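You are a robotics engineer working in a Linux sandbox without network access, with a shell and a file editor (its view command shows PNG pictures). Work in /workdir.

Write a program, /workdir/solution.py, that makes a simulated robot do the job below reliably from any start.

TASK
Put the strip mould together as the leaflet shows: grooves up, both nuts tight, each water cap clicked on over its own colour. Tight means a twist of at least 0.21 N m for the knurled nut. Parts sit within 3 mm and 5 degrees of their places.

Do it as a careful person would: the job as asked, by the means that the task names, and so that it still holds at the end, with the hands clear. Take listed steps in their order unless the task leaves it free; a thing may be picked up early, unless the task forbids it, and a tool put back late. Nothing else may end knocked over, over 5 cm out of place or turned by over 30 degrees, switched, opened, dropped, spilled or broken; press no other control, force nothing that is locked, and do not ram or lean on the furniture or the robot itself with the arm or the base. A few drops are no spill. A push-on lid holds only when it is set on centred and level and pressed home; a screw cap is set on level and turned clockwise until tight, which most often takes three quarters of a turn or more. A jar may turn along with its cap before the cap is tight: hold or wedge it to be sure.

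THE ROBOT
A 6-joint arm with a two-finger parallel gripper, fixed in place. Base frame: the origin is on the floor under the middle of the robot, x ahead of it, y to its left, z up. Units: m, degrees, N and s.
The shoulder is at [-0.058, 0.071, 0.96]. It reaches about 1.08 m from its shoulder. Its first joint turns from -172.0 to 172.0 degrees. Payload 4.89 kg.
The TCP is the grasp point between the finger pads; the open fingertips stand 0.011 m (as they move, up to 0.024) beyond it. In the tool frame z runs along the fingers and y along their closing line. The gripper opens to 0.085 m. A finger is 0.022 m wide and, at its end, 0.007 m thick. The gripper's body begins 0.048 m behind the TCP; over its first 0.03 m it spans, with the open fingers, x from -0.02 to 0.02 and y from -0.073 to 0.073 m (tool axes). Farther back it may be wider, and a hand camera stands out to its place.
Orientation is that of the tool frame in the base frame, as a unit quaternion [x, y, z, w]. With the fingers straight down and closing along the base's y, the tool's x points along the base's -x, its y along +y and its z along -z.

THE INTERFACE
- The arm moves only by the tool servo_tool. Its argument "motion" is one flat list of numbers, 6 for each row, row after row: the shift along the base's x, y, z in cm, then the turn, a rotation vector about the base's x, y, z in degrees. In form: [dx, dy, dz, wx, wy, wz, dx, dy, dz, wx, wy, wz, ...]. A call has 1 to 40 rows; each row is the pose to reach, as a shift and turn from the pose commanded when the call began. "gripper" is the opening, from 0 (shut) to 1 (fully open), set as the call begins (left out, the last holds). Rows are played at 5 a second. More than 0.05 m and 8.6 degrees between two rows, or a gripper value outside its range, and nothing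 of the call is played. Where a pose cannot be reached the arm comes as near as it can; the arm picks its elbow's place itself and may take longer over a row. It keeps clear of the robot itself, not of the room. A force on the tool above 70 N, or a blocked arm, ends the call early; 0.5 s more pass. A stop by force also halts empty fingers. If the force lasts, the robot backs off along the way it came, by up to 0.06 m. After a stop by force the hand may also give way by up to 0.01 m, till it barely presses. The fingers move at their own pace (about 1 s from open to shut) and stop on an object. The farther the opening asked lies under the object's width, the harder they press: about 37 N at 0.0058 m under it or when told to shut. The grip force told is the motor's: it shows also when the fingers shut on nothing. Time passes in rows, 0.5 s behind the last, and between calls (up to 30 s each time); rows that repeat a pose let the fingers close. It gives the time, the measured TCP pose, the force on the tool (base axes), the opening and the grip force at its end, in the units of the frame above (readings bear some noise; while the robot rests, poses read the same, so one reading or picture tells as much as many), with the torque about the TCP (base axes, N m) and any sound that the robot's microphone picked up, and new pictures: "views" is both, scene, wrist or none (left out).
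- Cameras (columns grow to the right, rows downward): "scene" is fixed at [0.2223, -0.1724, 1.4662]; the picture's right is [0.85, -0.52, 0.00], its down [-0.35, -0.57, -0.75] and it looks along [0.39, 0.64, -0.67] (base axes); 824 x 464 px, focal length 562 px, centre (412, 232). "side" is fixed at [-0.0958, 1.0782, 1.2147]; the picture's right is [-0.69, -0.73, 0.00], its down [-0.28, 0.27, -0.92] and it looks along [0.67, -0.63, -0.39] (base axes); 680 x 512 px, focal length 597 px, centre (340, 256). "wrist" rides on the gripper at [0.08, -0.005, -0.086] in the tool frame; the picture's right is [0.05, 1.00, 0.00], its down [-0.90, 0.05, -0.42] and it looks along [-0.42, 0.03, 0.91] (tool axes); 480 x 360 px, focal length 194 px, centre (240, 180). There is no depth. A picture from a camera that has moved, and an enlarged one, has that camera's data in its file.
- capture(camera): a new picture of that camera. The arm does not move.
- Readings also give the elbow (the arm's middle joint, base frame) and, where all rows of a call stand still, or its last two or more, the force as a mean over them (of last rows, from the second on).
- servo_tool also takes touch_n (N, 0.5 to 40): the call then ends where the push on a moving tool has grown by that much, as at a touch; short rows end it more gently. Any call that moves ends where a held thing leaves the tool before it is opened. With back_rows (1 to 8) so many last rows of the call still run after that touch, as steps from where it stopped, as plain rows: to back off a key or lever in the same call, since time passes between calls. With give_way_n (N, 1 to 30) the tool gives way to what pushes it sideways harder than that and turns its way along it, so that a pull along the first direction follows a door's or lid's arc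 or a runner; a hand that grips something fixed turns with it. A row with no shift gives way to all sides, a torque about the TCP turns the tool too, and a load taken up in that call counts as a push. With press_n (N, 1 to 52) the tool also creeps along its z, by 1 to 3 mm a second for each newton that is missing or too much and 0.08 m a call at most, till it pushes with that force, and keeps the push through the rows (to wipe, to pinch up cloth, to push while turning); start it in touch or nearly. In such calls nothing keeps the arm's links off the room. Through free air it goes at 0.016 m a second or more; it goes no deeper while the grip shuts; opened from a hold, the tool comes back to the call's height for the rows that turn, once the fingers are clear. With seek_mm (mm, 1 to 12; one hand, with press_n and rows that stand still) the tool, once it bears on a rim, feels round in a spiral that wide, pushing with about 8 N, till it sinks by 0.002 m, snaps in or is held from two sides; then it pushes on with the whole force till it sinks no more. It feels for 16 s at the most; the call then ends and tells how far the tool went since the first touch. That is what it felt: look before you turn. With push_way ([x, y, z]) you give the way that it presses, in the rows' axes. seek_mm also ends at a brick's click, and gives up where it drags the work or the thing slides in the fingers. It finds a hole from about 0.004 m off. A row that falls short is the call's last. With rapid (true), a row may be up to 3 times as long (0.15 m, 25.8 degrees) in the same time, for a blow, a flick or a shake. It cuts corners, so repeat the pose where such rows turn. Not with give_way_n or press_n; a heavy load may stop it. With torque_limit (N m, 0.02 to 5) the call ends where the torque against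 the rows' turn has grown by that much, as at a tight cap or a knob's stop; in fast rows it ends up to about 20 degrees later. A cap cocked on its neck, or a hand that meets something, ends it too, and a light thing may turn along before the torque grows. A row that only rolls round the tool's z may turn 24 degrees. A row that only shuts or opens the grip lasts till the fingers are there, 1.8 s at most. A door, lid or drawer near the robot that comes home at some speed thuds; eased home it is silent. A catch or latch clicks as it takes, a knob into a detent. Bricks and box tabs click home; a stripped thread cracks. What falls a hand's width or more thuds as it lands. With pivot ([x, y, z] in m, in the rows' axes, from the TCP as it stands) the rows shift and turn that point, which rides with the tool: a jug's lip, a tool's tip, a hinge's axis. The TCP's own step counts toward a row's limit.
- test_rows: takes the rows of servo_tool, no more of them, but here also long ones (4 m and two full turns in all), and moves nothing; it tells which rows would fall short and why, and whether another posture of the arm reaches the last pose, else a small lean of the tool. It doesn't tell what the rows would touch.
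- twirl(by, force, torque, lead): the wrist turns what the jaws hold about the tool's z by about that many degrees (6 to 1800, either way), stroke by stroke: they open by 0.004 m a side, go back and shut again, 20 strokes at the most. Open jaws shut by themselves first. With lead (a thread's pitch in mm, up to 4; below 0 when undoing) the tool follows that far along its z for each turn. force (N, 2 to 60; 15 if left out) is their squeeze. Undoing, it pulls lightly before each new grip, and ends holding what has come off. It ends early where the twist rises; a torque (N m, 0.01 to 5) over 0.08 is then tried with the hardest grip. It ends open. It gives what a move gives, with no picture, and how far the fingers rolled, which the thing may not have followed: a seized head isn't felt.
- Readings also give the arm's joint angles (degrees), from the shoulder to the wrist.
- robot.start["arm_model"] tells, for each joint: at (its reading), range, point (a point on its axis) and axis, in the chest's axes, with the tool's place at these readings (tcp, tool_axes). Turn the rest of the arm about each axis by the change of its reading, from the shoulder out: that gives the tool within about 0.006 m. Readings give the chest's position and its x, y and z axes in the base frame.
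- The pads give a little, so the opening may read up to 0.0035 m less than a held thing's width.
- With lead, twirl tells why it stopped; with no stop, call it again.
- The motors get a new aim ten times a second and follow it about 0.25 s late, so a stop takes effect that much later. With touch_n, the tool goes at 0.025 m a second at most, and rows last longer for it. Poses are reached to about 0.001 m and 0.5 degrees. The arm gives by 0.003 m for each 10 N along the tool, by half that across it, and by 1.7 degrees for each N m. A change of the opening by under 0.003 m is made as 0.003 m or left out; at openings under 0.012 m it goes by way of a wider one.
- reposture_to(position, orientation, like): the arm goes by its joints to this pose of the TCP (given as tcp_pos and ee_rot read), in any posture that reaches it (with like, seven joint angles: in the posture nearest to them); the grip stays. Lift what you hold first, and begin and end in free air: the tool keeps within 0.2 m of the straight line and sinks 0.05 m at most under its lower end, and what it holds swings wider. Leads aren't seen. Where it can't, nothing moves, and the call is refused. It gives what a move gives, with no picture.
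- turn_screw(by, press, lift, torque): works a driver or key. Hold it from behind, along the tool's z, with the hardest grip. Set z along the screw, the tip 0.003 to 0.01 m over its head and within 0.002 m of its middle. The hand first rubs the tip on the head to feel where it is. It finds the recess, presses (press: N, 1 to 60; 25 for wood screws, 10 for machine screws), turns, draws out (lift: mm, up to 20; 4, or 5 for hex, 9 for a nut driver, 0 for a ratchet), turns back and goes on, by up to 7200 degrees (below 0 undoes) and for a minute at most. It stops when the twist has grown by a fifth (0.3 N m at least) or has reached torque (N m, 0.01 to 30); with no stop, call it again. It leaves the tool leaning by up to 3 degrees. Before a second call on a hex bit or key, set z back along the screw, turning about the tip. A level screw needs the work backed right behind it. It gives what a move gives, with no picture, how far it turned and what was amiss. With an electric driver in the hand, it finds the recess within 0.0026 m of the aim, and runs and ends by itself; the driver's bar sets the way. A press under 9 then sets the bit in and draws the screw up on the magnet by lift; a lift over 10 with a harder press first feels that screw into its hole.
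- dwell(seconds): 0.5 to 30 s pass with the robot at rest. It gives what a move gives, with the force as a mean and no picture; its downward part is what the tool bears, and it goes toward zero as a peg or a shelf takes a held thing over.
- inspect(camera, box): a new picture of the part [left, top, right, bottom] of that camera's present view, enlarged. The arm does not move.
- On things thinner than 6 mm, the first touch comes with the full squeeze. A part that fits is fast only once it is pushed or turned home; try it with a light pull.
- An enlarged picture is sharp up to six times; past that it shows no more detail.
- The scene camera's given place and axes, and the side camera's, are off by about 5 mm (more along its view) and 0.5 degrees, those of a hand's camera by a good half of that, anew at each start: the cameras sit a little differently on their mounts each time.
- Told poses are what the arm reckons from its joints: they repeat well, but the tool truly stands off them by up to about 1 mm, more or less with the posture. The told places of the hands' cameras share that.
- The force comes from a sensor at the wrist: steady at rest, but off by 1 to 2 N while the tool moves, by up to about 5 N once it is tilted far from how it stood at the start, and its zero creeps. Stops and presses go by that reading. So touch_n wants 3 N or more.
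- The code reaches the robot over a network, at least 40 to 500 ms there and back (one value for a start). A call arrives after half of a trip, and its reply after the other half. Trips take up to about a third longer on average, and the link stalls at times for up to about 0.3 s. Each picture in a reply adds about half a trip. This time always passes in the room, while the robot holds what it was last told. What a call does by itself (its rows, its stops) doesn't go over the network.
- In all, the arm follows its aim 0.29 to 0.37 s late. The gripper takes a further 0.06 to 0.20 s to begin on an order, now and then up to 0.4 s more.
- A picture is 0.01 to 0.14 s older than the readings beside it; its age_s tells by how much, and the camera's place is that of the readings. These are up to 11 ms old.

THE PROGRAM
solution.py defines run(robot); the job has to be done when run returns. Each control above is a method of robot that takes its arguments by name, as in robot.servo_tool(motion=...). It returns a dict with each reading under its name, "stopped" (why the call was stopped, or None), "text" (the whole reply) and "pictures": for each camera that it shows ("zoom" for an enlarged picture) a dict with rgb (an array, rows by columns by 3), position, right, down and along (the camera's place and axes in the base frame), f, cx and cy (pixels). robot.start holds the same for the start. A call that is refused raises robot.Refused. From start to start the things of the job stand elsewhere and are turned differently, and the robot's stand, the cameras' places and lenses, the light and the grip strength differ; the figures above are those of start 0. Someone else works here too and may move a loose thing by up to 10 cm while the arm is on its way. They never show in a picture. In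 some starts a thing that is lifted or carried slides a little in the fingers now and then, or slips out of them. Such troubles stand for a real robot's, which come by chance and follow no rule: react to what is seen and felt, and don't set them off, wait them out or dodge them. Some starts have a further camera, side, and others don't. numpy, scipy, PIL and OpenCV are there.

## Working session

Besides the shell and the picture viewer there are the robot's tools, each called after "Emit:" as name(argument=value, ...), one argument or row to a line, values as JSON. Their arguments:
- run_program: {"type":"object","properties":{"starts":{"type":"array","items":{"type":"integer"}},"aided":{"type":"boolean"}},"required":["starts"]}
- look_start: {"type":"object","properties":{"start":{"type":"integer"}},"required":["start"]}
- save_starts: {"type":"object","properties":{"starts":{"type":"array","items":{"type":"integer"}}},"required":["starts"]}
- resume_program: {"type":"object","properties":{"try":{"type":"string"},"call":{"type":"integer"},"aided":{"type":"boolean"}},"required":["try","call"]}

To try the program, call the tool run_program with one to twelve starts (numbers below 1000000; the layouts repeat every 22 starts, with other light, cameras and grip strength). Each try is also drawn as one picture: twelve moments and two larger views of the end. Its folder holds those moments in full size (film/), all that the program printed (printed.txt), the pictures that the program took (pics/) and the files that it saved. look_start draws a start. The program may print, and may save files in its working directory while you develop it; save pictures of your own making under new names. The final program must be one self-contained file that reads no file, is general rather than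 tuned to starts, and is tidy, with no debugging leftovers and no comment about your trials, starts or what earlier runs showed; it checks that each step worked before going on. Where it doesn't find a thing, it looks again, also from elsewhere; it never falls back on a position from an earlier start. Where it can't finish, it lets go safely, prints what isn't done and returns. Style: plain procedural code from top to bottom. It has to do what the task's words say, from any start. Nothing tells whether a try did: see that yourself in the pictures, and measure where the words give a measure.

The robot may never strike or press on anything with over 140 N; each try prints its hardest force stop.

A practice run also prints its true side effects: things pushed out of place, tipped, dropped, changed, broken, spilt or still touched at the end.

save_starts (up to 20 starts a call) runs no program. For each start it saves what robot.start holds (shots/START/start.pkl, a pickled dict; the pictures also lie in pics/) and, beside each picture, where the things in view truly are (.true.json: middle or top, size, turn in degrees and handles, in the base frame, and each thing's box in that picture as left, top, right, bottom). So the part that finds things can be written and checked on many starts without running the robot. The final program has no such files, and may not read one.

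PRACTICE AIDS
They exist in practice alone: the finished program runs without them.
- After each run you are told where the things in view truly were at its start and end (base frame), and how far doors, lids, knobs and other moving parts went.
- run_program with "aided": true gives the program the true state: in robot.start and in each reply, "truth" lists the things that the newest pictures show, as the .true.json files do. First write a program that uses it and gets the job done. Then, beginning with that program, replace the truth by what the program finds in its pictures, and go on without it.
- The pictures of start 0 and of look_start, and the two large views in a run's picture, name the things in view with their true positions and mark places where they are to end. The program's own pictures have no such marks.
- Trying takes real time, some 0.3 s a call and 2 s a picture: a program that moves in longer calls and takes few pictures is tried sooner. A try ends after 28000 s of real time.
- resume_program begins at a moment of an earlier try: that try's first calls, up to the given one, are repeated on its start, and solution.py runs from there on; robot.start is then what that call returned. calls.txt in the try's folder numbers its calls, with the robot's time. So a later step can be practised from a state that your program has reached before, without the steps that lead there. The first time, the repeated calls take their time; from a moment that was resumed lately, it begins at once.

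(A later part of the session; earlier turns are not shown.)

```bash
cd /workdir && cat src/80_grip.py
```

```text
# ---------------------------------------------------------------- gripping

# Height of the fingertips over a part's foot when it is held for putting in.
GRIP_HEIGHT = {"runner block": 13.5, "cavity insert": 15, "end stop": 13.5, "guide pillar": 35,
               "top plate": 1.5, "guide bush": 12.5, "sprue bush": 12.5, "locating ring": 1.5,
               "knurled nut": 4, "red cap": 4, "blue cap": 4}


def grips(kind, T, lean=0.0, height=None, shift=0.0):
    """Hand poses, each with the width it shuts on, that take the thing lying at T."""
    centre, skin = apply(T, middle(kind)), apply(T, edges(kind, 2)[0])
    height = GRIP_HEIGHT[kind] * S.scale if height is None else height
    height += T[2, 3] - resting(kind, T)[2, 3] + 11 * abs(np.sin(np.radians(lean)))
    level_axis = T[:3, 0 if abs(T[2, 2]) > 0.99 or not is_round(kind) and abs(T[2, 0]) < 0.9 else 2]
    found = []
    for yaw in heading(level_axis) + np.arange(0, 360, 15 if is_round(kind, T) else 90):
        H = hand_down(apply(pose(*centre[:2], height, yaw), [shift, 0, 0]), yaw, lean)
        width = np.ptp(skin @ H[:3, 1])
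        if width < 70:
            found.append((H @ pose(z=-tip_length(width)), width))
    return found


def bite(kind, grip, width):
    """How far the pads reach over the thing when it sits so in the hand."""
    pad = np.array(list(product(range(-11, 12), [width / 2 - 0.15], tip_length(width) - np.arange(30))))
    touched = pad[outside(kind, apply(inv(grip), pad)) < 0]
    return norm(np.ptp(touched, axis=0)) if len(touched) else 0.0


def room_for(H, width, tree):
    """How freely the hand, so far open, comes to H and leaves it; below zero if it cannot."""
    way = [H, H @ pose(z=-15), H @ pose(z=-50), raised(H, 20), raised(H, 42)]
    if any(slack(T) < 1 for T in way) or any(norm(change(H, failed)) < 5 for failed in S.failed):
        return -100.0
    return clearance(way + [raised(H, 90)], width, tree)


def ease(H, width, tree):
    """A mark for a hand pose: room counts most, then an unwound wrist."""
    room = room_for(H, width, tree)
    return min(room, 8) - abs(roll_of(H)) / 100 if room > 0.5 else -np.inf


def picture_of(kind, T, margin):
    box = corners(kind)
    return look(apply(T, box + np.sign(box - middle(kind)) * margin), 4 if is_long(kind) else 1)


def is_there(thing, reach):
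    """Look at a thing where it is thought to be; if it is there, take over its exact pose."""
    kind, T, others = thing.kind, thing.pose, scenery(thing)
    views = [picture_of(kind, T, reach)]
    T = search(kind, turned(kind, T, reach / 2, 7), views, reach, 0.75, others)[0]
    T, score = fit(kind, T, views, [3, 3, 0, 0, 0, 0 if is_round(kind, T) else 5], others, 1)
    dev('there', kind, score, change(inv(S.base) @ thing.pose, inv(S.base) @ T).round(2))  #dev
    if score > 0.31:
        thing.pose = T
    return score > 0.31


def sight_load():
    """See how the part sits in the fingers."""
    kind, axes, others = S.held.kind, S.hand[:3, :3], scenery(S.held)
    T, long = S.hand @ S.grip, is_long(kind)
    views = [picture_of(kind, T, 5)]
    kept, kept_score = fit(kind, T, views, [0.5, 0.5, 0.02, 0.5 * long, 0.05, long], others, 0.5, axes)
    pads = S.hand @ pose(z=tip_length(S.width) - 5)
    guesses = [pads @ pose(pitch=tilt) @ inv(pads) @ T for tilt in np.linspace(-1, 1, 13) * (9 if long else 24)]
    T = search(kind, guesses, views, 9, 0.75, others, axes.T[[0, 2]])[0]
    T, score = fit(kind, T, views, [2, 1, 3, long, 4, long], others, 1, axes)
    dev('load', kind, kept_score, change(S.grip, inv(S.hand) @ kept).round(2), score, change(S.grip, inv(S.hand) @ T).round(2))  #dev
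    if max(score, kept_score) < 0.28:
        raise Trouble(f"the {kind} is not seen in the fingers")
    S.grip = inv(S.hand) @ (T if score > kept_score + (0.05 if long else 0.12) else kept)


def opening(kind, grip):
    """How far the fingers open to pass down either side of the thing."""
    skin = apply(grip, surface(kind))
    return 2 * abs(skin[abs(skin[:, 0]) < 14, 1]).max() + 10


def pick(thing, H, width, askew=None):
    """Take the thing with the hand at H; set askew from there, the fingers turn it as they shut."""
    kind, wanted = thing.kind, inv(H) @ thing.pose
    offset = np.eye(4) if askew is None else askew
    S.failed.append(H @ offset)  # until it has worked
    travel(H @ offset @ pose(z=-50), opening(kind, inv(offset) @ wanted))
    if not is_there(thing, 8):
        raise Trouble(f"the {kind} is not where it was")
    H = thing.pose @ inv(wanted) @ offset
    if not slide(H, step=5, touch_n=6):
        raise Trouble("the fingers met something")
    play([H], width=0)
    if not -4 < S.width - width < (2.5 if askew is None else 8):
        let_go(12)
        raise Trouble(f"the fingers did not shut on the {kind}")
    grip = inv(S.hand @ inv(offset)) @ thing.pose
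    grip[1, 3] -= apply(grip, middle(kind))[1]
    thing.pose = S.hand @ grip
    if askew is None and is_there(thing, 2):
        grip = inv(S.hand) @ thing.pose
    if not is_long(kind):  # the pads square it up
        grip[:3, :3] = wanted[:3, :3]
    S.held, S.grip, S.taken = thing, grip, (S.hand @ grip, grip)
    dev('grip', S.width - width, change(wanted, S.grip).round(2))  #dev
    if not slide(raised(S.aim, 18 if kind == "guide pillar" else 8), step=4):
        raise Trouble(f"the {kind} did not come along")


def let_go(by=8):
    play([S.aim], width=S.width + by)
    if S.held:
        S.held.pose = S.hand @ S.grip
    S.held = None


def back_off(by=45):
    slide(within_reach(S.aim @ pose(z=-by), 0), step=12, rest=1)


def free_spot(thing, rest, grip, width):
    """The nearest pose on the bench where the held thing can be left, and gripped again with ease."""
    kind, tree = thing.kind, obstacles(thing)
    card = cKDTree(apply(things("leaflet")[0].pose, surface("leaflet"))[:, :2])
    spots = apply(raised(S.bench, -7), cells()[::8, ::8].reshape(-1, 3))
    spots = spots[is_on_bench(spots, 1) & (tree.query(spots + [0, 0, 7])[0] > 32) & (card.query(spots[:, :2])[0] > 80)]
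    skin = edges(kind, 6)[0]
    for spot in sorted(spots, key=lambda spot: norm(spot - thing.pose[:3, 3])):
        if slack(tool_pose(spot + [0, 0, 100], np.array([0, 0, -1]), 0)) < 12:
            continue
        rated = []
        for yaw in range(0, 360, 20):
            T = pose(*spot, yaw) @ rest
            points = apply(T, skin)
            if (tree.query(points)[0].min() > 10 and is_on_bench((points + spot) / 2, 1).all()
                    and room_for(T @ inv(grip), width + 10, tree) > 5):
                rated.append((abs(roll_of(T @ inv(grip)) - roll_of(thing.pose @ inv(grip))), T))
        for _, T in sorted(rated, key=lambda entry: entry[0]):
            if any((room_for(H, w + 12, tree) > 6 for H, w in grips(kind, T)) if T[2, 2] > 0.99
                   else regrips(kind, T, tree, 3)):
                return T


def set_down(T):
    """Stand the held part at T."""
    thing = S.held
    travel(raised(T, 27) @ inv(S.grip))
    if extent(thing.kind).max() > 50:
        sight_load()
        slide(raised(T, 24) @ inv(S.grip))
    slide(raised(T, -1.5) @ inv(S.grip), step=3, touch_n=5)
    if (S.hand @ S.grip)[2, 3] > T[2, 3] + 9:
        raise Trouble(f"the {thing.kind} met something")
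    let_go(10)
    thing.pose = T
    back_off()


def awkward_grips(kind, T):
    """Leaning, shifted and askew grips on the thing lying at T, the plainest first."""
    long, upright = is_long(kind), T[2, 2] > 0.99
    shifts = (0, -15, -30) if extent(kind).max() > 50 else (0, 4, 8, -4)
    skews = (0, 8, -8, 16, -16, 24, -24) if long else range(-45, 46, 15)
    if is_round(kind) or not upright:
        skews = (0,)
    halfway = apply(resting(kind, T), middle(kind))[2]
    heights = (1.5,) if upright or halfway < 15 else (halfway - 13, halfway + 1)
    for lean, skew, shift, height in sorted(product(range(-48, 49, 8), skews, shifts, heights), key=lambda way:
                                            (way[0] / 30) ** 2 + abs(way[1]) / 8 + abs(way[2]) / 20):
        for H, width in grips(kind, T, lean, height + 0.3 * abs(skew) * long, shift * np.sign(lean)):
            if long:
                about = pose(z=apply(inv(H) @ T, middle(kind))[2], pitch=90)
            else:
                about = inv(H) @ pose(*apply(T, middle(kind)))
            if skew == 0:
                yield H, width, None
            elif width < 20:
                yield H, width, about @ pose(yaw=skew) @ inv(about)


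def righted(kind, T, H):
    """The part, held at H, tipped with the hand toward upright; None if this grip gains nothing.

    A long part on its side has to go by way of its end.
    """
    def uprightness(U):
        return U[2, 2] - 0.6 * abs(U[2, 1]) * is_long(kind)

    tilt = angle_between(T[:3, 2], [0, 0, 1])
    for turn in (tilt, -tilt, 90, -90):
        tipped = H @ pose(pitch=turn)
        U = tipped @ inv(H) @ T
        rests = abs(U[2, :3]).max() > 0.999 or is_round(kind) and abs(U[2, 2]) < 0.03
        if tipped[2, 2] < -0.6 and rests and (U[2, 2] > 0.99 or uprightness(U) > uprightness(T) + 0.5):
            return resting(kind, U)


def regrips(kind, T, tree, room):
    """The grips with so much room by which the part at T can be set down anew, and how it rests then."""
    for H, width, askew in awkward_grips(kind, T):
        grip, start = inv(H) @ T, H if askew is None else H @ askew
        if slack(start) < 0 or abs(roll_of(start)) > 165 or bite(kind, grip, width) < 4 + room:
            continue
        rest, balls = righted(kind, T, H), hand_balls(width)
        if (rest is not None and room_for(start, opening(kind, inv(start) @ T), tree) > room
                and (apply(rest @ inv(grip), balls[:, :3])[:, 2] - balls[:, 3]).min() > 1):
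            yield H, width, askew, rest


def drags(thing):
    """Fingertip poses on a block's top, each with a shift along the block that brings it to hand."""
    kind, T, tree = thing.kind, thing.pose, obstacles(thing)
    top, skin = apply(T, [0, 0, corners(kind)[:, 2].max()]), apply(T, edges(kind, 6)[0])
    for distance in (50, -50, 80, -80, 120, -120):
        shift = T[:3, 0] * distance
        swept = skin + np.linspace(0.2, 1, 9)[:, None, None] * shift
        if (not is_on_bench(top + shift, 20) or tree.query(swept)[0].min() < 4
                or not any(regrips(kind, pose(*shift) @ T, tree, 3))):
            continue
        for lean, yaw, spin in product(range(0, 57, 8), range(0, 360, 6), (90, -90)):
            H = hand_down(top, yaw, lean) @ pose(-7, z=-tip_length(0), yaw=spin)
            if all(room_for(pose(*shift * part) @ H, 0, tree) > 4 for part in (0, 0.5, 1)):
                yield H, shift


def drag(thing, H, shift):
    """Draw a block along the bench, with the shut fingers on its top."""
    on_it = inv(thing.pose) @ H
    travel(raised(H, 12) @ pose(z=-30), 0)
    if not is_there(thing, 8):
        raise Trouble(f"the {thing.kind} is not where it was")
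    slide(raised(thing.pose @ on_it, 8))
    slide(raised(thing.pose @ on_it, -6), step=2, touch_n=4)
    bearing = raised(S.aim, -2)
    end = pose(*shift) @ bearing
    play([bearing] * 2 + line(bearing, end, 5) + [end] * 2 + line(end, raised(end, 15), 5))
    thing.pose = pose(*shift) @ thing.pose
    back_off(30)
    if not is_there(thing, 15):
        raise Trouble(f"the {thing.kind} did not come along")


def bring_round(loose):
    """Set one of the parts, which lie too far out, hemmed in or on the wrong face, down anew."""
    for room, thing in product((4, 0.5), sorted(loose, key=lambda thing: norm(thing.pose[:3, 3] - S.shoulder))):
        kind, T = thing.kind, thing.pose
        for H, width, askew, rest in islice(regrips(kind, T, obstacles(thing), room), 3):
            spot = free_spot(thing, rest, inv(H) @ T, width)
            if spot is not None:
                dev('bring', kind, angle_between(H[:3, 2], [0, 0, -1]), askew is not None, room, roll_of(H), (inv(S.base) @ T)[:2, 3].round(), (inv(S.base) @ spot)[:2, 3].round(), T[2, :3].round(1), spot[2, :3].round(1))  #dev
                pick(thing, H, width, askew)
                return set_down(spot)
    for thing in loose:
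        if thing.pose[2, 2] > 0.99 and not is_round(thing.kind):
            for H, shift in drags(thing):
                dev('bring DRAG', angle_between(H[:3, 2], [0, 0, -1]), S.base[:3, :3].T @ shift)  #dev
                return drag(thing, H, shift)
    S.failed = []
    raise Trouble(f"the {loose[0].kind} cannot be gripped")
```

```bash
cd /workdir && cat src/90_job.py
```

```text
# ---------------------------------------------------------------- putting in

# How far a part goes down from where it first meets its guide, and how far short of its
# seat it may stop and yet be caught by the guide.
TRAVEL = {"runner block": (12, 7.5), "cavity insert": (12, 9.3), "end stop": (12, 7.5), "guide pillar": (12, 6),
          "top plate": (35, 12), "guide bush": (34, 7.5), "sprue bush": (11, 7.5), "locating ring": (11, 6.5),
          "knurled nut": (15, 12), "red cap": (12, 7), "blue cap": (12, 7)}


def direct_plan(kind, loose, seat):
    """The loose part and the grip with which it goes straight to its seat, if there is one."""
    for lean in (0,) if kind == "knurled nut" else (0, 6, -6, 12, -12):
        plans = []
        for thing in loose:
            if thing.pose[2, 2] < 0.99:
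                continue
            tree = obstacles(thing)
            early = 9 if kind == "cavity insert" else 2
            starts = [(ease(H, w + 12, tree), H, w) for H, w in grips(kind, thing.pose, lean)]
            ends = [(ease(raised(H, early), w + 8, tree), H, w) for H, w in grips(kind, seat, lean)]
            for (first, H, width), (second, goal, other_width) in product(starts, ends):
                if first + second > -np.inf and abs(width - other_width) < 2:
                    plans.append((first + second - width / 15, thing, H, width, goal @ inv(H) @ thing.pose))
        if plans:
            dev('plan', lean, max(plan[0] for plan in plans))  #dev
            return max(plans, key=lambda plan: plan[0])[1:]


def sight_base(point):
    """See exactly where the mould is, round a point of it."""
    view = look(point + np.array(list(product((-70, 70), (-70, 70), (0,)))), 4)
    S.held.pose = S.hand @ S.grip
    others = scenery(S.things[0])
    T = search("base", [S.base], [view], 3, 0.75, others)[0]
    T, score = fit("base", T, [view], [2, 2, 0.02, 0, 0, 0.3], others, 1)
    dev('base', score, change(np.eye(4), inv(S.base) @ T).round(2))  #dev
    if score < 0.28:
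        raise Trouble("the mould is not where it was")
    move_base(raised(T, S.table - T[2, 3]))


def lower_in(place):
    """Lower the held part into its place on the mould; returns how far short it stopped."""
    kind = S.held.kind
    depth, caught = np.array(TRAVEL[kind]) * S.scale
    for nudge in ((0, 0), (0, 0), (1.2, 0), (-1.2, 0), (0, 1.2), (0, -1.2), (2.4, 0), (-2.4, 0)):
        sight_load()
        sight_base((S.base @ place)[:3, 3])
        goal = S.base @ place @ inv(S.grip) @ pose(*nudge)
        slide(raised(goal, depth + 3))
        slide(raised(goal, -2), step=2, touch_n=10)
        if is_long(kind):  # an end that catches tilts it in the fingers
            sight_load()
        short = (apply(S.hand @ S.grip, corners(kind)) - apply(S.base @ place, corners(kind)))[:, 2].max()
        if not is_long(kind):
            short = S.hand[2, 3] - goal[2, 3]
        dev('LOWERED', kind, nudge, change(inv(S.base) @ goal, inv(S.base) @ S.hand).round(2), short)  #dev
        if short < caught:
            return short
        slide(raised(goal, depth + 5), step=6, rest=1)
    raise Trouble(f"the {kind} does not go in")


def press(thing, force):
    """Press a part with the fingertips till it snaps in or bears the force; returns its height over its seat."""
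    width = {"guide bush": 16, "locating ring": 27}.get(thing.kind, 0) * S.scale
    top = apply(thing.pose, [0, 0, corners(thing.kind)[:, 2].max()])
    tree = obstacles(thing)
    yaws = heading(thing.pose[:, 0]) + np.arange(0, 360, 15 if is_round(thing.kind) else 180)
    H = max((hand_down(top + [0, 0, 0.1 * abs(lean)], yaw, lean) @ pose(z=-tip_length(width))
             for yaw in yaws for lean in (0, 6, -6, 12, -12)),
            key=lambda H: ease(raised(H, 8), width, tree) - norm(change(S.aim, H)[3:]) / 100 - 50 * abs(H[2, 0]))
    back_off(35)
    play(swing(S.aim, raised(H, 22)) + [raised(H, 22)] * 3, width)
    slide(raised(H, -4), step=2, touch_n=10)
    for _ in range(11):
        if S.clicked or S.force[2] > force or not slide(raised(S.aim, -3.5), rest=2):
            break
    height = S.hand[2, 3] - H[2, 3]
    dev('PRESSED', thing.kind, S.force[2], height, S.clicked)  #dev
    slide(raised(H, 12), step=6)
    return height


def tighten(short):
    """Run the gripped nut, so far short of its seat, down its stud until it takes the twist."""
    torque = float(np.clip(0.0115 * S.reply["grip_force"], 0.26, 0.32))  # short of where the pads slip
    goal, S.held = raised(S.hand, -short), None
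    for _ in range(8):
        note(S.robot.twirl(by=1800, force=20, torque=torque, lead=float(np.clip(short / 2.5, 0.1, 1.5))))
        S.aim, S.steady = S.hand.copy(), 0
        dev_move([S.aim], {})  #dev
        short = max(0, short - 1.4 * S.reply["fingers rolled"] / 360)
        if S.reply["stopped"]:
            break
        slide(tool_pose(goal[:3, 3] + [0, 0, short], np.array([0, 0, -1]), roll_of(S.hand)), rest=1)
    return "torque asked for" in S.reply["text"] and short < 2


def is_seated(thing):
    """Whether the picture shows the part in its seat."""
    views = [picture_of(thing.kind, thing.pose, 6)]
    freedom = [0.5, 0.5, 0.1, 0, 0, 0 if is_round(thing.kind) else 1]
    T, score = fit(thing.kind, thing.pose, views, freedom, scenery(thing), 1)
    dev('seated', thing.kind, score, change(inv(S.base) @ thing.pose, inv(S.base) @ T).round(2))  #dev
    return score > 0.25


def fetch(kind, loose, place):
    """Take one of the loose parts over its place; returns the place, the way round that it goes in."""
    plan = direct_plan(kind, loose, S.base @ place)
    for _ in range(4):
        if plan is None:
            bring_round(loose)
            plan = direct_plan(kind, loose, S.base @ place)
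    if plan is None:
        raise Trouble(f"no grip takes the {kind} to its place")
    thing, H, width, seat = plan
    pick(thing, H, width)
    travel(raised(seat, TRAVEL[kind][0] * S.scale + 8) @ inv(S.grip))
    return inv(S.base) @ seat


def lookout(x=0.0, yaw=90.0):
    """A pose from which the hand's camera overlooks the mould."""
    return within_reach(S.base @ hand_down([x, -40, 150], yaw))


def look_at_seat(kind, place):
    """Look for a part that was left in or on its place."""
    seat, depth, views = S.base @ place, TRAVEL[kind][0] * S.scale, []
    for yaw in (60, 120):
        travel(lookout(place[0, 3] * 0.7, yaw), 85)
        views.append(picture_of(kind, raised(seat, depth / 2), 12 + depth / 2))
    T = search(kind, [raised(seat, z) for z in np.arange(0, depth + 2, 2)], views, 8, 1, scenery())[0]
    T, score = fit(kind, T, views, [3, 3, 3, 4, 4, 0 if is_round(kind) else 3], scenery(), 2)
    dev('AT SEAT', kind, score, change(place, inv(S.base) @ T).round(2))  #dev
    if score > 0.4:
        add_thing(kind, T)


def put_in(kind, place):
    """Fit a part of this kind in its place on the mould."""
    if lacking(kind):
        look_at_seat(kind, place)
    seat = S.base @ place
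    loose = [thing for thing in things(kind) if not thing.fitted]
    loose = [thing for thing in loose if norm(change(seat, thing.pose)[:2]) < 15] or loose
    if not loose:
        raise Trouble(f"no {kind} is found")
    thing, S.clicked = loose[0], False
    short = thing.pose[2, 3] - seat[2, 3]
    if norm(change(seat, thing.pose)[:2]) > 2.5 or short > TRAVEL[kind][1] * S.scale:
        place = fetch(kind, loose, place)
        thing, short = S.held, lower_in(place)
    elif kind == "knurled nut":
        H = min((H for H, _ in grips(kind, raised(seat, short))), key=lambda H: abs(roll_of(H)))
        travel(raised(H, 30), 45)
        slide(H, step=5, touch_n=6)
        play([S.aim], width=0)
    if kind == "knurled nut":
        done = tighten(short)
    else:
        let_go()
        done = short < 1.5 and not kind.endswith("cap")
    thing.pose = S.base @ place
    if kind.endswith("cap"):
        done = press(thing, 52) < 0.2 or S.clicked
    elif not done and kind != "knurled nut":
        done = any(press(thing, force) < 2 for force in (12, 40))
    back_off()
    if not (is_seated(thing) and done):
        raise Trouble(f"the {kind} is not home")
    thing.fitted, S.failed = True, []


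def look_over():
    """Make sure that the parts on top are still in their places."""
    travel(lookout(), 85)
    gone = [thing for thing in S.things if thing.fitted and thing.pose[2, 3] > S.table + 14
            and thing.kind != "top plate" and not is_seated(thing)]
    for thing in gone:
        thing.fitted = False
    if gone:
        raise Trouble(f"the {gone[0].kind} has left its place")


def read_steps(views):
    """The leaflet's steps: each part with its place on the mould."""
    places = [("runner block", 0, 0, 8), ("cavity insert", 0, 19, 8), ("cavity insert", 0, -19, 8),
              ("end stop", -109, 0, 8), ("end stop", 109, 0, 8),
              ("guide pillar", -130, 0, 8), ("guide pillar", 130, 0, 8), ("top plate", 0, 0, 30),
              ("guide bush", -130, 0, 31), ("guide bush", 130, 0, 31), ("sprue bush", 0, 0, 31),
              ("locating ring", 0, 0, 42), ("knurled nut", -62, 0, 42), ("knurled nut", 62, 0, 42)]
    for x, y in NIPPLES:
        collar = apply(S.base, [apply(pose(x, y, 18, yaw), [7, 0, 0]) * S.scale for yaw in range(0, 360, 30)])
        red, _, blue = np.median([sample(view.rgb, project(view, collar))
                                  for view in nearest_views(views, collar[0], 3)], axis=(0, 1))
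        places.append(("red cap" if red > blue else "blue cap", x, y, 18.5))
    return [(kind, pose(*np.array(at) * S.scale, yaw=90 * (kind == "end stop"))) for kind, *at in places]


def open_steps():
    return [(kind, place) for kind, place in S.steps if not any(
        thing.fitted and norm(change(S.base @ place, thing.pose)[:3]) < 5 for thing in things(kind))]


def get_clear():
    """After a mishap: put back what is still held, and lift the hand."""
    play([S.aim] * 5)
    if S.held and S.width > 5:
        slide(within_reach(raised(S.aim, 10), 0))
        came_from, S.grip = S.taken
        return set_down(came_from)
    if S.held:
        S.held, S.dropped_at = None, apply(S.hand, [0, 0, 20])[:2]
    back_off(30)


def assemble():
    """See how things stand, and do the steps that are still open."""
    if not S.things:
        find_base()
        calibrate()
    views = survey()
    take_stock(views, next((kind for kind, _ in open_steps()), None))
    S.steps = S.steps or read_steps(views)
    dev_stocked()  #dev
    for kind, place in open_steps():
        devlog('=====', kind, place[:2, 3].round())  #dev
        put_in(kind, place)
        if kind == "knurled nut":  # its jolts can shake other parts out
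            look_over()
    look_over()
    back_off(80)


def run(robot):
    begin(robot)
    setbacks = []  # how many steps were open at each mishap
    while len(setbacks) < 14 and setbacks.count(len(open_steps())) < 5:
        try:
            if setbacks:
                get_clear()
            assemble()
            print("The mould is put together.")
            return
        except (Trouble, robot.Refused) as trouble:
            devlog('TROUBLE', trouble)  #dev
            print("Setback:", trouble)
            setbacks.append(len(open_steps()))
    print("Not done:", ", ".join(kind for kind, _ in open_steps()) if S.steps else "all steps")
    try:
        get_clear()
    except (Trouble, robot.Refused):  # leave the part on whatever is under it
        slide(raised(S.aim, -150), step=4, touch_n=5)
        let_go()
        back_off()
```

```bash
cd /workdir && cat src/60_survey.py src/70_ways.py
```

```text
# ---------------------------------------------------------------- finding the parts

CELL = 2.0  # of the bench map
COLOUR = {"top plate": "light", "rack": "wood", "cavity insert": "copper",
          "red cap": "red", "blue cap": "blue", "guide bush": "brass", "runner block": "brass",
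          "locating ring": "plain", "knurled nut": "plain", "end stop": "plain",
          "sprue bush": "plain", "guide pillar": "plain"}
KIT = {"top plate": 1, "cavity insert": 2, "rack": 1, "red cap": 2, "blue cap": 2, "guide bush": 2,
       "runner block": 1, "locating ring": 1, "knurled nut": 2, "sprue bush": 1, "end stop": 2,
       "guide pillar": 2}


def cells(shape=(400, 610)):
    """Offsets from the middle of a map with so many cells, at the height where it cuts things."""
    y, x = (np.indices(shape) - (np.array(shape)[:, None, None] - 1) / 2) * CELL
    return np.dstack([x, y, 0 * x + 7])


def bench_maps(views):
    """For each colour, and for bare bench: in what share of the views each cell shows it."""
    grid = apply(S.bench, cells())
    sums, total = {}, 1e-9
    for view in views:
        pixels = project(view, grid)
        covered = hidden(view, grid[::4, ::4].reshape(-1, 3)).reshape(grid[::4, ::4, 0].shape)
        covered = cv2.resize(cv2.dilate(covered.astype(np.uint8), None), grid.shape[1::-1]) > 0
        seen = in_picture(view, pixels) & ~covered
        weight = seen / norm(grid - camera_of(view)[:3, 3], axis=2) ** 2 * 1e5
        rgb = sample(cv2.GaussianBlur(view.rgb, (0, 0), 0.8), pixels).astype(np.float32)
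        middle_of_bench = seen & (norm((cells()[..., :2] - (0, -80)) / (2, 1), axis=2) < 220)
        if middle_of_bench.sum() < 500:
            continue
        plain = np.median(rgb[middle_of_bench], axis=0) + 8
        tone = np.log((rgb + 8) / plain)
        for tolerance in (0.3, 0.16, 0.12):
            bare = (abs(tone.mean(2)) < tolerance) & (np.ptp(tone, axis=2) < 0.1) & seen
            spread = cv2.blur(np.dstack([tone * bare[..., None], bare]), (41, 41))
            tone -= spread[..., :3] / (spread[..., 3:] + 0.02)
        masks = colour_masks(rgb, np.sqrt(plain / plain.mean()))
        masks = {name: mask & ~bare for name, mask in masks.items()}
        masks.update(bare=bare, light=masks["plain"] & (tone.mean(2) > -0.1))
        for name, mask in masks.items():
            sums[name] = sums.get(name, 0) + weight * mask
        total = total + weight
    return {name: (value / total).astype(np.float32) for name, value in sums.items()}


def footprint(kind, T, shape, margin=0.0):
    """The cells of a map of that shape which the thing covers; T is from the map's middle."""
    outline = apply(T, edges(kind, 3)[0])[:, :2] / CELL + (np.array(shape[::-1]) - 1) / 2
    mask = np.zeros(shape, np.uint8)
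    cv2.fillConvexPoly(mask, cv2.convexHull((outline * 16).astype(np.int32)), 1, shift=4)
    return ndimage.distance_transform_edt(mask == 0) * CELL <= margin


def prospects(kind, rest, maps):
    """Where the map, outside the known things, looks most like the thing in this resting position."""
    card = apply(inv(things("leaflet")[0].pose) @ S.bench, cells())
    allowed = (abs(card[..., 0]) > extent("leaflet")[0] / 2 - 10) | (card[..., 1] < 0)
    for other, T in scenery():
        allowed &= ~footprint(other, inv(S.bench) @ T, allowed.shape, 3)
    colour_map = maps[COLOUR[kind]] * allowed
    size = norm(np.ptp(apply(rest, corners(kind)), axis=0)[:2])
    shape = (int(size / CELL / 2) * 2 + 15,) * 2
    yaws = [0] if is_round(kind, rest) else np.arange(-90, 90, np.clip(600 / size, 3, 15))
    matches = []
    for yaw in yaws:
        inner, near, outer = (footprint(kind, pose(yaw=yaw) @ rest, shape, margin) for margin in (1, 5, 11))
        rim = outer & ~near
        matches.append(cv2.filter2D(colour_map ** 1.5, -1, inner / inner.sum() - rim / rim.sum()))
    apart = np.zeros_like(allowed)
    for level in (0.3, 0.5, 0.7, 0.9):
        _, patches, boxes, _ = cv2.connectedComponentsWithStats((colour_map > level).astype(np.uint8))
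        apart |= ((boxes[:, 2:4].max(1) < size + 100) & (boxes[:, 4] > 0.2 * inner.sum()))[patches]
    best = np.max(matches, axis=0) * allowed * ndimage.binary_dilation(apart, iterations=8)
    best_yaw, found = np.argmax(matches, axis=0), []
    while len(found) < 60 and best.max() > 0.15:
        i, j = np.unravel_index(best.argmax(), best.shape)
        T = pose(*cells()[i, j, :2], yaw=yaws[best_yaw[i, j]]) @ rest
        found.append((best[i, j], S.bench @ T))
        best[footprint(kind, T, best.shape, 8)] = 0
    return found


def nearest_views(views, point, count):
    seeing = [view for view in views if in_picture(view, project(view, point), 10)
              and not hidden(view, point[None])[0]]
    return sorted(seeing, key=lambda view: norm(camera_of(view)[:3, 3] - point))[:count]


def turned(kind, T, swing_of_ends, count):
    """Guesses at a pose, turned a little either way."""
    most = 0 if is_round(kind, T) else min(60, np.degrees(2 * swing_of_ends / extent(kind).max()))
    pivot = pose(*apply(T, middle(kind)))
    return [pivot @ pose(yaw=turn) @ inv(pivot) @ T for turn in np.unique(np.linspace(-most, most, count))]


def admit(kind, rated, views):
    """Take the best rated poses, in plain sight and clear of known things, for the lacking parts."""
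    for _, T in sorted(rated, key=lambda entry: -entry[0]):
        centre = apply(T, middle(kind))
        apart = all(norm(centre - apply(U, middle(other))) > 12 and outside(other, apply(inv(U), centre)) > 3
                    for other, U in scenery())
        if lacking(kind) and apart and len(nearest_views(views, centre, 2)) == 2:
            add_thing(kind, T)


def find_upright(kind, views, maps):
    """Find the lacking things of a kind that stand on the bench."""
    rough, rated = [], []
    for match, T in prospects(kind, resting(kind, pose()), maps):
        near = nearest_views(views, apply(T, middle(kind)), 4)
        T, score = search(kind, turned(kind, T, 18, 11), near[:3], 7.5, 1.5)
        rough.append((score + 0.1 * match, match, T, near))
    for r, match, T, near in sorted(rough, key=lambda entry: -entry[0])[:lacking(kind) + 6]:
        T = search(kind, turned(kind, T, 3, 7), near, 2, 1)[0]
        T, score = fit(kind, T, near, [3, 3, 0, 0, 0, 0 if is_round(kind) else 5], scenery(), 1)
        dev(kind, match, score, (inv(S.bench) @ T)[:2, 3].round(), r)  #dev
        if score > 0.33:
            rated.append((score + 0.3 * match, T))
    admit(kind, rated, views)


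def is_on_bench(points, margin):
    """Whether points lie within the ground where things have been seen, or that near to it."""
    ground = Delaunay([spot + step for spot in S.ground for step in product((-margin, margin), repeat=2)])
    return ground.find_simplex(points[..., :2]) >= 0


def on_any_face(kind, guess, views):
    """Mark and pose of a part near the guess, whichever face it lies on; a round one may lean."""
    centre, others, rated = apply(guess, middle(kind)), scenery(), []
    near = nearest_views(views, centre, 3)
    yaws = heading(guess[:, 0]) + np.arange(-5, 6) if is_long(kind) else np.arange(0, 180, 9)
    for roll in (0, 180, 90, -90) + ((72, -72, 58, -58) if is_round(kind) else ()):
        rest, leans = resting(kind, pose(roll=roll)), roll % 90 != 0
        guesses = [pose(*centre[:2], S.table, yaw) @ rest for yaw in yaws[:1 if is_round(kind, rest) else None]]
        T = search(kind, guesses, near, 18, 1.5, others)[0]
        T = search(kind, turned(kind, T, 3, 7), near, 2, 1, others)[0]
        freedom = [3, 3, leans, 5 * leans, 5 * leans, 0 if is_round(kind, T) else 5]
        T, score = fit(kind, T, near, freedom, others, 1 + leans)
        unlikely = 0.04 * leans + 0.12 * (roll == 180 and not is_round(kind)) - 0.09 * (roll == 0)
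        rated.append((score - unlikely, T))
    dev('faces', kind, (inv(S.base) @ guess)[:2, 3].round(), [round(float(r[0]), 2) for r in rated])  #dev
    return max(rated, key=lambda entry: entry[0])


def find_fallen(kind, views, maps):
    """Find the loose parts of a kind anew, allowing that they have fallen over."""
    found = [thing for thing in things(kind) if not thing.fitted and thing.pose[2, 3] < S.table + 2]
    S.things = [thing for thing in S.things if not any(thing is other for other in found)]
    rest = resting(kind, pose(roll=90))
    guesses = [thing.pose for thing in found]
    likely = sorted(prospects(kind, rest, maps), key=lambda entry: -entry[0] - 0.6 * is_on_bench(entry[1][:3, 3], 30))
    guesses += [T for _, T in likely[:8]]
    if S.dropped_at is not None and not is_long(kind):
        guesses += [pose(*S.dropped_at + step, S.table) @ rest for step in product((-32, 0, 32), repeat=2)]
    rated = [on_any_face(kind, guess, views) for guess in guesses]
    admit(kind, [(mark + 0.15 * read_map(maps[COLOUR[kind]], apply(T, surface(kind))).mean(), T)
                 for mark, T in rated if mark > 0.42], views)


def read_map(image, points):
    return sample(image, apply(inv(S.bench), points)[..., :2] / CELL + (np.array(image.shape[::-1]) - 1) / 2)


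def find_leaflet(light):
    """The leaflet leans back from its bright lower edge, behind the mould."""
    def brightness(T, x, y):
        return read_map(light, apply(T, np.c_[x, 0 * x + y, 0 * x]))

    x = np.arange(-150, 151, 10)
    T = max((S.base @ pose(0, y, 6, yaw) for y in range(45, 220, 2) for yaw in range(-30, 31)),
            key=lambda T: (brightness(T, x, 4) + brightness(T, x, 12) - 2 * brightness(T, x, -4)).sum())
    x = np.arange(-400, 400)
    run = np.cumsum(np.max([brightness(T, x, y) for y in (3, 6)], axis=0) - brightness(T, x, -5) - 0.3)
    gain = np.where(abs(x - x[:, None] - 430) < 70, run - run[:, None], -np.inf)
    left, right = x[list(np.unravel_index(gain.argmax(), gain.shape))]
    half = (right - left) / 2 / S.scale  # the model widens upward, where it is less certain
    SHAPES["leaflet"] = [solid((0, half + 1, 2), (1.5 * half, half + 8, 7), at=(0, 2))]
    add_thing("leaflet", T @ pose((left + right) / 2, roll=-25))


def survey():
    """Look the bench over from above, each time from somewhat other places."""
    spread, ahead = [(1, 0), (1.25, 35), (0.8, -35)][S.surveys % 3]
    S.surveys += 1
    views = []
    if things("leaflet"):
        travel(within_reach(raised(before_leaflet(S.aim), S.table + 200 - S.aim[2, 3])))
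    slide(within_reach(raised(S.aim, S.table + 280 - S.aim[2, 3])), width=85)
    for x, y in ((330, 30), (330, -170), (110, -170), (-110, -170), (-330, -170), (-330, 30), (0, -30)):
        T = within_reach(S.bench @ hand_down([40 + x * spread, y + ahead, 280], 90))
        play(swing(S.aim, T) + [T])
        views.append(mosaic("wrist", 3, (0, 0), S.lens.rgb.shape[1::-1]))
    return views


def move_base(T):
    """Take T as the mould's pose; what is fitted to it goes along."""
    for thing in S.things:
        if thing.fitted:
            thing.pose = T @ inv(S.base) @ thing.pose
    S.base = T


def follow_base(views):
    """Make sure where the mould stands."""
    views = nearest_views(views, S.base[:3, 3], 3)
    on_it = [(thing.kind, inv(S.base) @ thing.pose) for thing in S.things[1:] if thing.fitted]
    for most, reach, step in ((1, 4, 1), (40, 130, 5)):
        guesses = [S.base @ pose(yaw=yaw) for yaw in np.linspace(-most, most, most + 3)]
        T = search("base", guesses, views, reach, step)[0]
        T = search("base", turned("base", T, 4, 7), views, 5, 1)[0]
        T, score = fit("base", T, views, [3, 3, 0, 0, 0, 2], [(kind, T @ U) for kind, U in on_it], 1)
        dev('follow base', score, change(S.base, T))  #dev
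        if score > 0.35:
            return move_base(T)
    raise Trouble("the mould is not found again")


def find_pillars(views):
    for rack in things("rack"):
        rated = []
        for x in (-45, 0, 45):
            T = rack.pose @ pose(x * S.scale, 0, 4 * S.scale)
            near = nearest_views(views, T[:3, 3], 4)
            T = search("guide pillar", [T], near, 3, 1, scenery())[0]
            rated.append(fit("guide pillar", T, near, [3, 3, 0, 0, 0, 0], scenery(), 1))
        dev('pillars', [round(float(r[1]), 2) for r in rated])  #dev
        for T, score in sorted(rated, key=lambda entry: -entry[1])[:lacking("guide pillar")]:
            if score > 0.33:
                add_thing("guide pillar", T)


def lacking(kind):
    return KIT[kind] - len(things(kind))


def take_stock(views, upset=None):
    """Find the mould, the leaflet, the loose parts and whatever else lies about.

    upset: the kind of part with which something has just gone wrong.
    """
    S.things = [thing for thing in S.things if thing.fitted or thing.kind == "leaflet"]
    follow_base(views)
    if not things("leaflet"):
        find_leaflet(bench_maps(views)["light"])
    maps = bench_maps(views)
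    for kind in KIT:
        if kind == "guide pillar":
            find_pillars(views)
        if lacking(kind):
            find_upright(kind, views, maps)
    S.ground += [thing.pose[:2, 3] for thing in S.things]
    for kind in KIT:
        if kind not in ("rack", "top plate") and (lacking(kind) or kind == upset):
            find_fallen(kind, views, maps)
    known = np.zeros(maps["bare"].shape, bool)
    for kind, T in scenery():
        known |= footprint(kind, inv(S.bench) @ T, known.shape, 45 if kind == "leaflet" else 12)
    rest = ndimage.binary_opening((maps["bare"] < 0.15) & ~known, iterations=2)
    _, patches, boxes, _ = cv2.connectedComponentsWithStats(rest.astype(np.uint8))
    small = (boxes[:, 2:4].max(1) * CELL < 250)[patches] & ndimage.binary_erosion(rest)
    S.clutter = np.vstack([apply(raised(S.bench, z), cells()[small]) for z in (-3, 5, 13)])
    dev('STOCK lacking', {kind: lacking(kind) for kind in KIT if lacking(kind)}, [(t.kind, round(t.pose[2, 2], 1)) for t in S.things[2:] if t.pose[2, 2] < 0.99 and t.kind != 'leaflet'])  #dev


# ---------------------------------------------------------------- keeping clear

def surface(kind):
    """Points all over a thing's skin, in its own frame."""
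    if kind not in S.skins:
        box, step = corners(kind), 8 if kind == "leaflet" else 2.5
        axes = [np.linspace(a, b, int((b - a) / step) + 2) for a, b in zip(box[0], box[-1])]
        grid = np.stack(np.meshgrid(*axes), -1).reshape(-1, 3)
        gap = outside(kind, grid)
        S.skins[kind] = np.vstack([grid[(gap < 0.01) & (gap > -step)], edges(kind, step)[0]])
    return S.skins[kind]


def obstacles(without=None):
    return cKDTree(np.vstack([S.clutter] + [apply(T, surface(kind)) for kind, T in scenery(without)]))


def clearance(poses, width, tree, load=()):
    """The least gap between the robot, with the points of its load, and all else."""
    balls = [robot_balls(T, width) for T in poses]
    balls += [np.c_[apply(T, load), np.zeros(len(load))] for T in poses if len(load)]
    balls = np.vstack(balls)
    nearest = tree.query(balls[:, :3], distance_upper_bound=70)[0]
    return (np.minimum(nearest, balls[:, 2] - S.table + 6) - balls[:, 3]).min()


def before_leaflet(T):
    """The pose, drawn forward to where the hand turns clear of the leaflet."""
    card = things("leaflet")[0].pose
    back = np.cross([0, 0, 1], card[:3, 0])
    return pose(*-back * max(0, (T[:3, 3] - card[:3, 3]) @ back + 150)) @ T


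def ways_out(T, height):
    """Ways from T into free air: straight up, also forward, or round the leaflet's end as well."""
    card = things("leaflet")[0].pose
    up = within_reach(raised(T, height - T[2, 3]), 0)
    aside = within_reach(pose(*card[:3, 0] * 70 * np.sign(apply(inv(card), T[:3, 3])[0])) @ up, 0)
    return [up], [up, before_leaflet(up)], [up, aside, before_leaflet(aside)]


def travel(goal, width=None):
    """Go to goal by the lowest way on which the robot and its load keep clear."""
    tree = obstacles(S.held)
    load = apply(S.grip, edges(S.held.kind, 6)[0]) if S.held else ()
    widest = max(S.width, width or 0)
    ends = [(T, min(6, clearance([T], widest, tree, load)) - 2) for T in (S.aim, goal)]

    def is_clear(T, caution):  # it may be as tight as at the way's ends only close to them
        gap = min(10, *(gap + norm(change(end, T) * [1, 1, 0, 3, 3, 3]) / 8 for end, gap in ends))
        return slack(T) > -1 and clearance([T], widest, tree, load) > min(gap, caution * gap)

    lowest = S.table + 110
    if S.held:
        lowest = S.table + 27 + max(T[2, 3] - apply(T, load)[:, 2].min() for T in (S.aim, goal))
    heights = max(S.aim[2, 3], goal[2, 3], lowest) + np.array([0, 10, 20, 30, 45, 60, 80, 120])
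    for caution, height in product((1, 0.3), heights):
        for out, back in sorted(product(ways_out(S.aim, height), ways_out(goal, height)),
                                key=lambda pair: len(pair[0] + pair[1])):
            stops = out + back[::-1]
            rows = line(S.aim, stops[0], 20)
            rows += [T for A, B in zip(stops, stops[1:]) for T in [A] + swing(A, B)]
            rows += [stops[-1]] + line(stops[-1], goal, 20) + [goal]
            if all(is_clear(T, caution) for A, B in zip([S.aim] + rows, rows) for T in line(A, B, 14)):
                dev('travel height', height - S.table, 'stops', len(out), len(back))  #dev
                if not play(rows, width):
                    raise Trouble("the arm was stopped on its way")
                return
    raise Trouble("there is no clear way")
```

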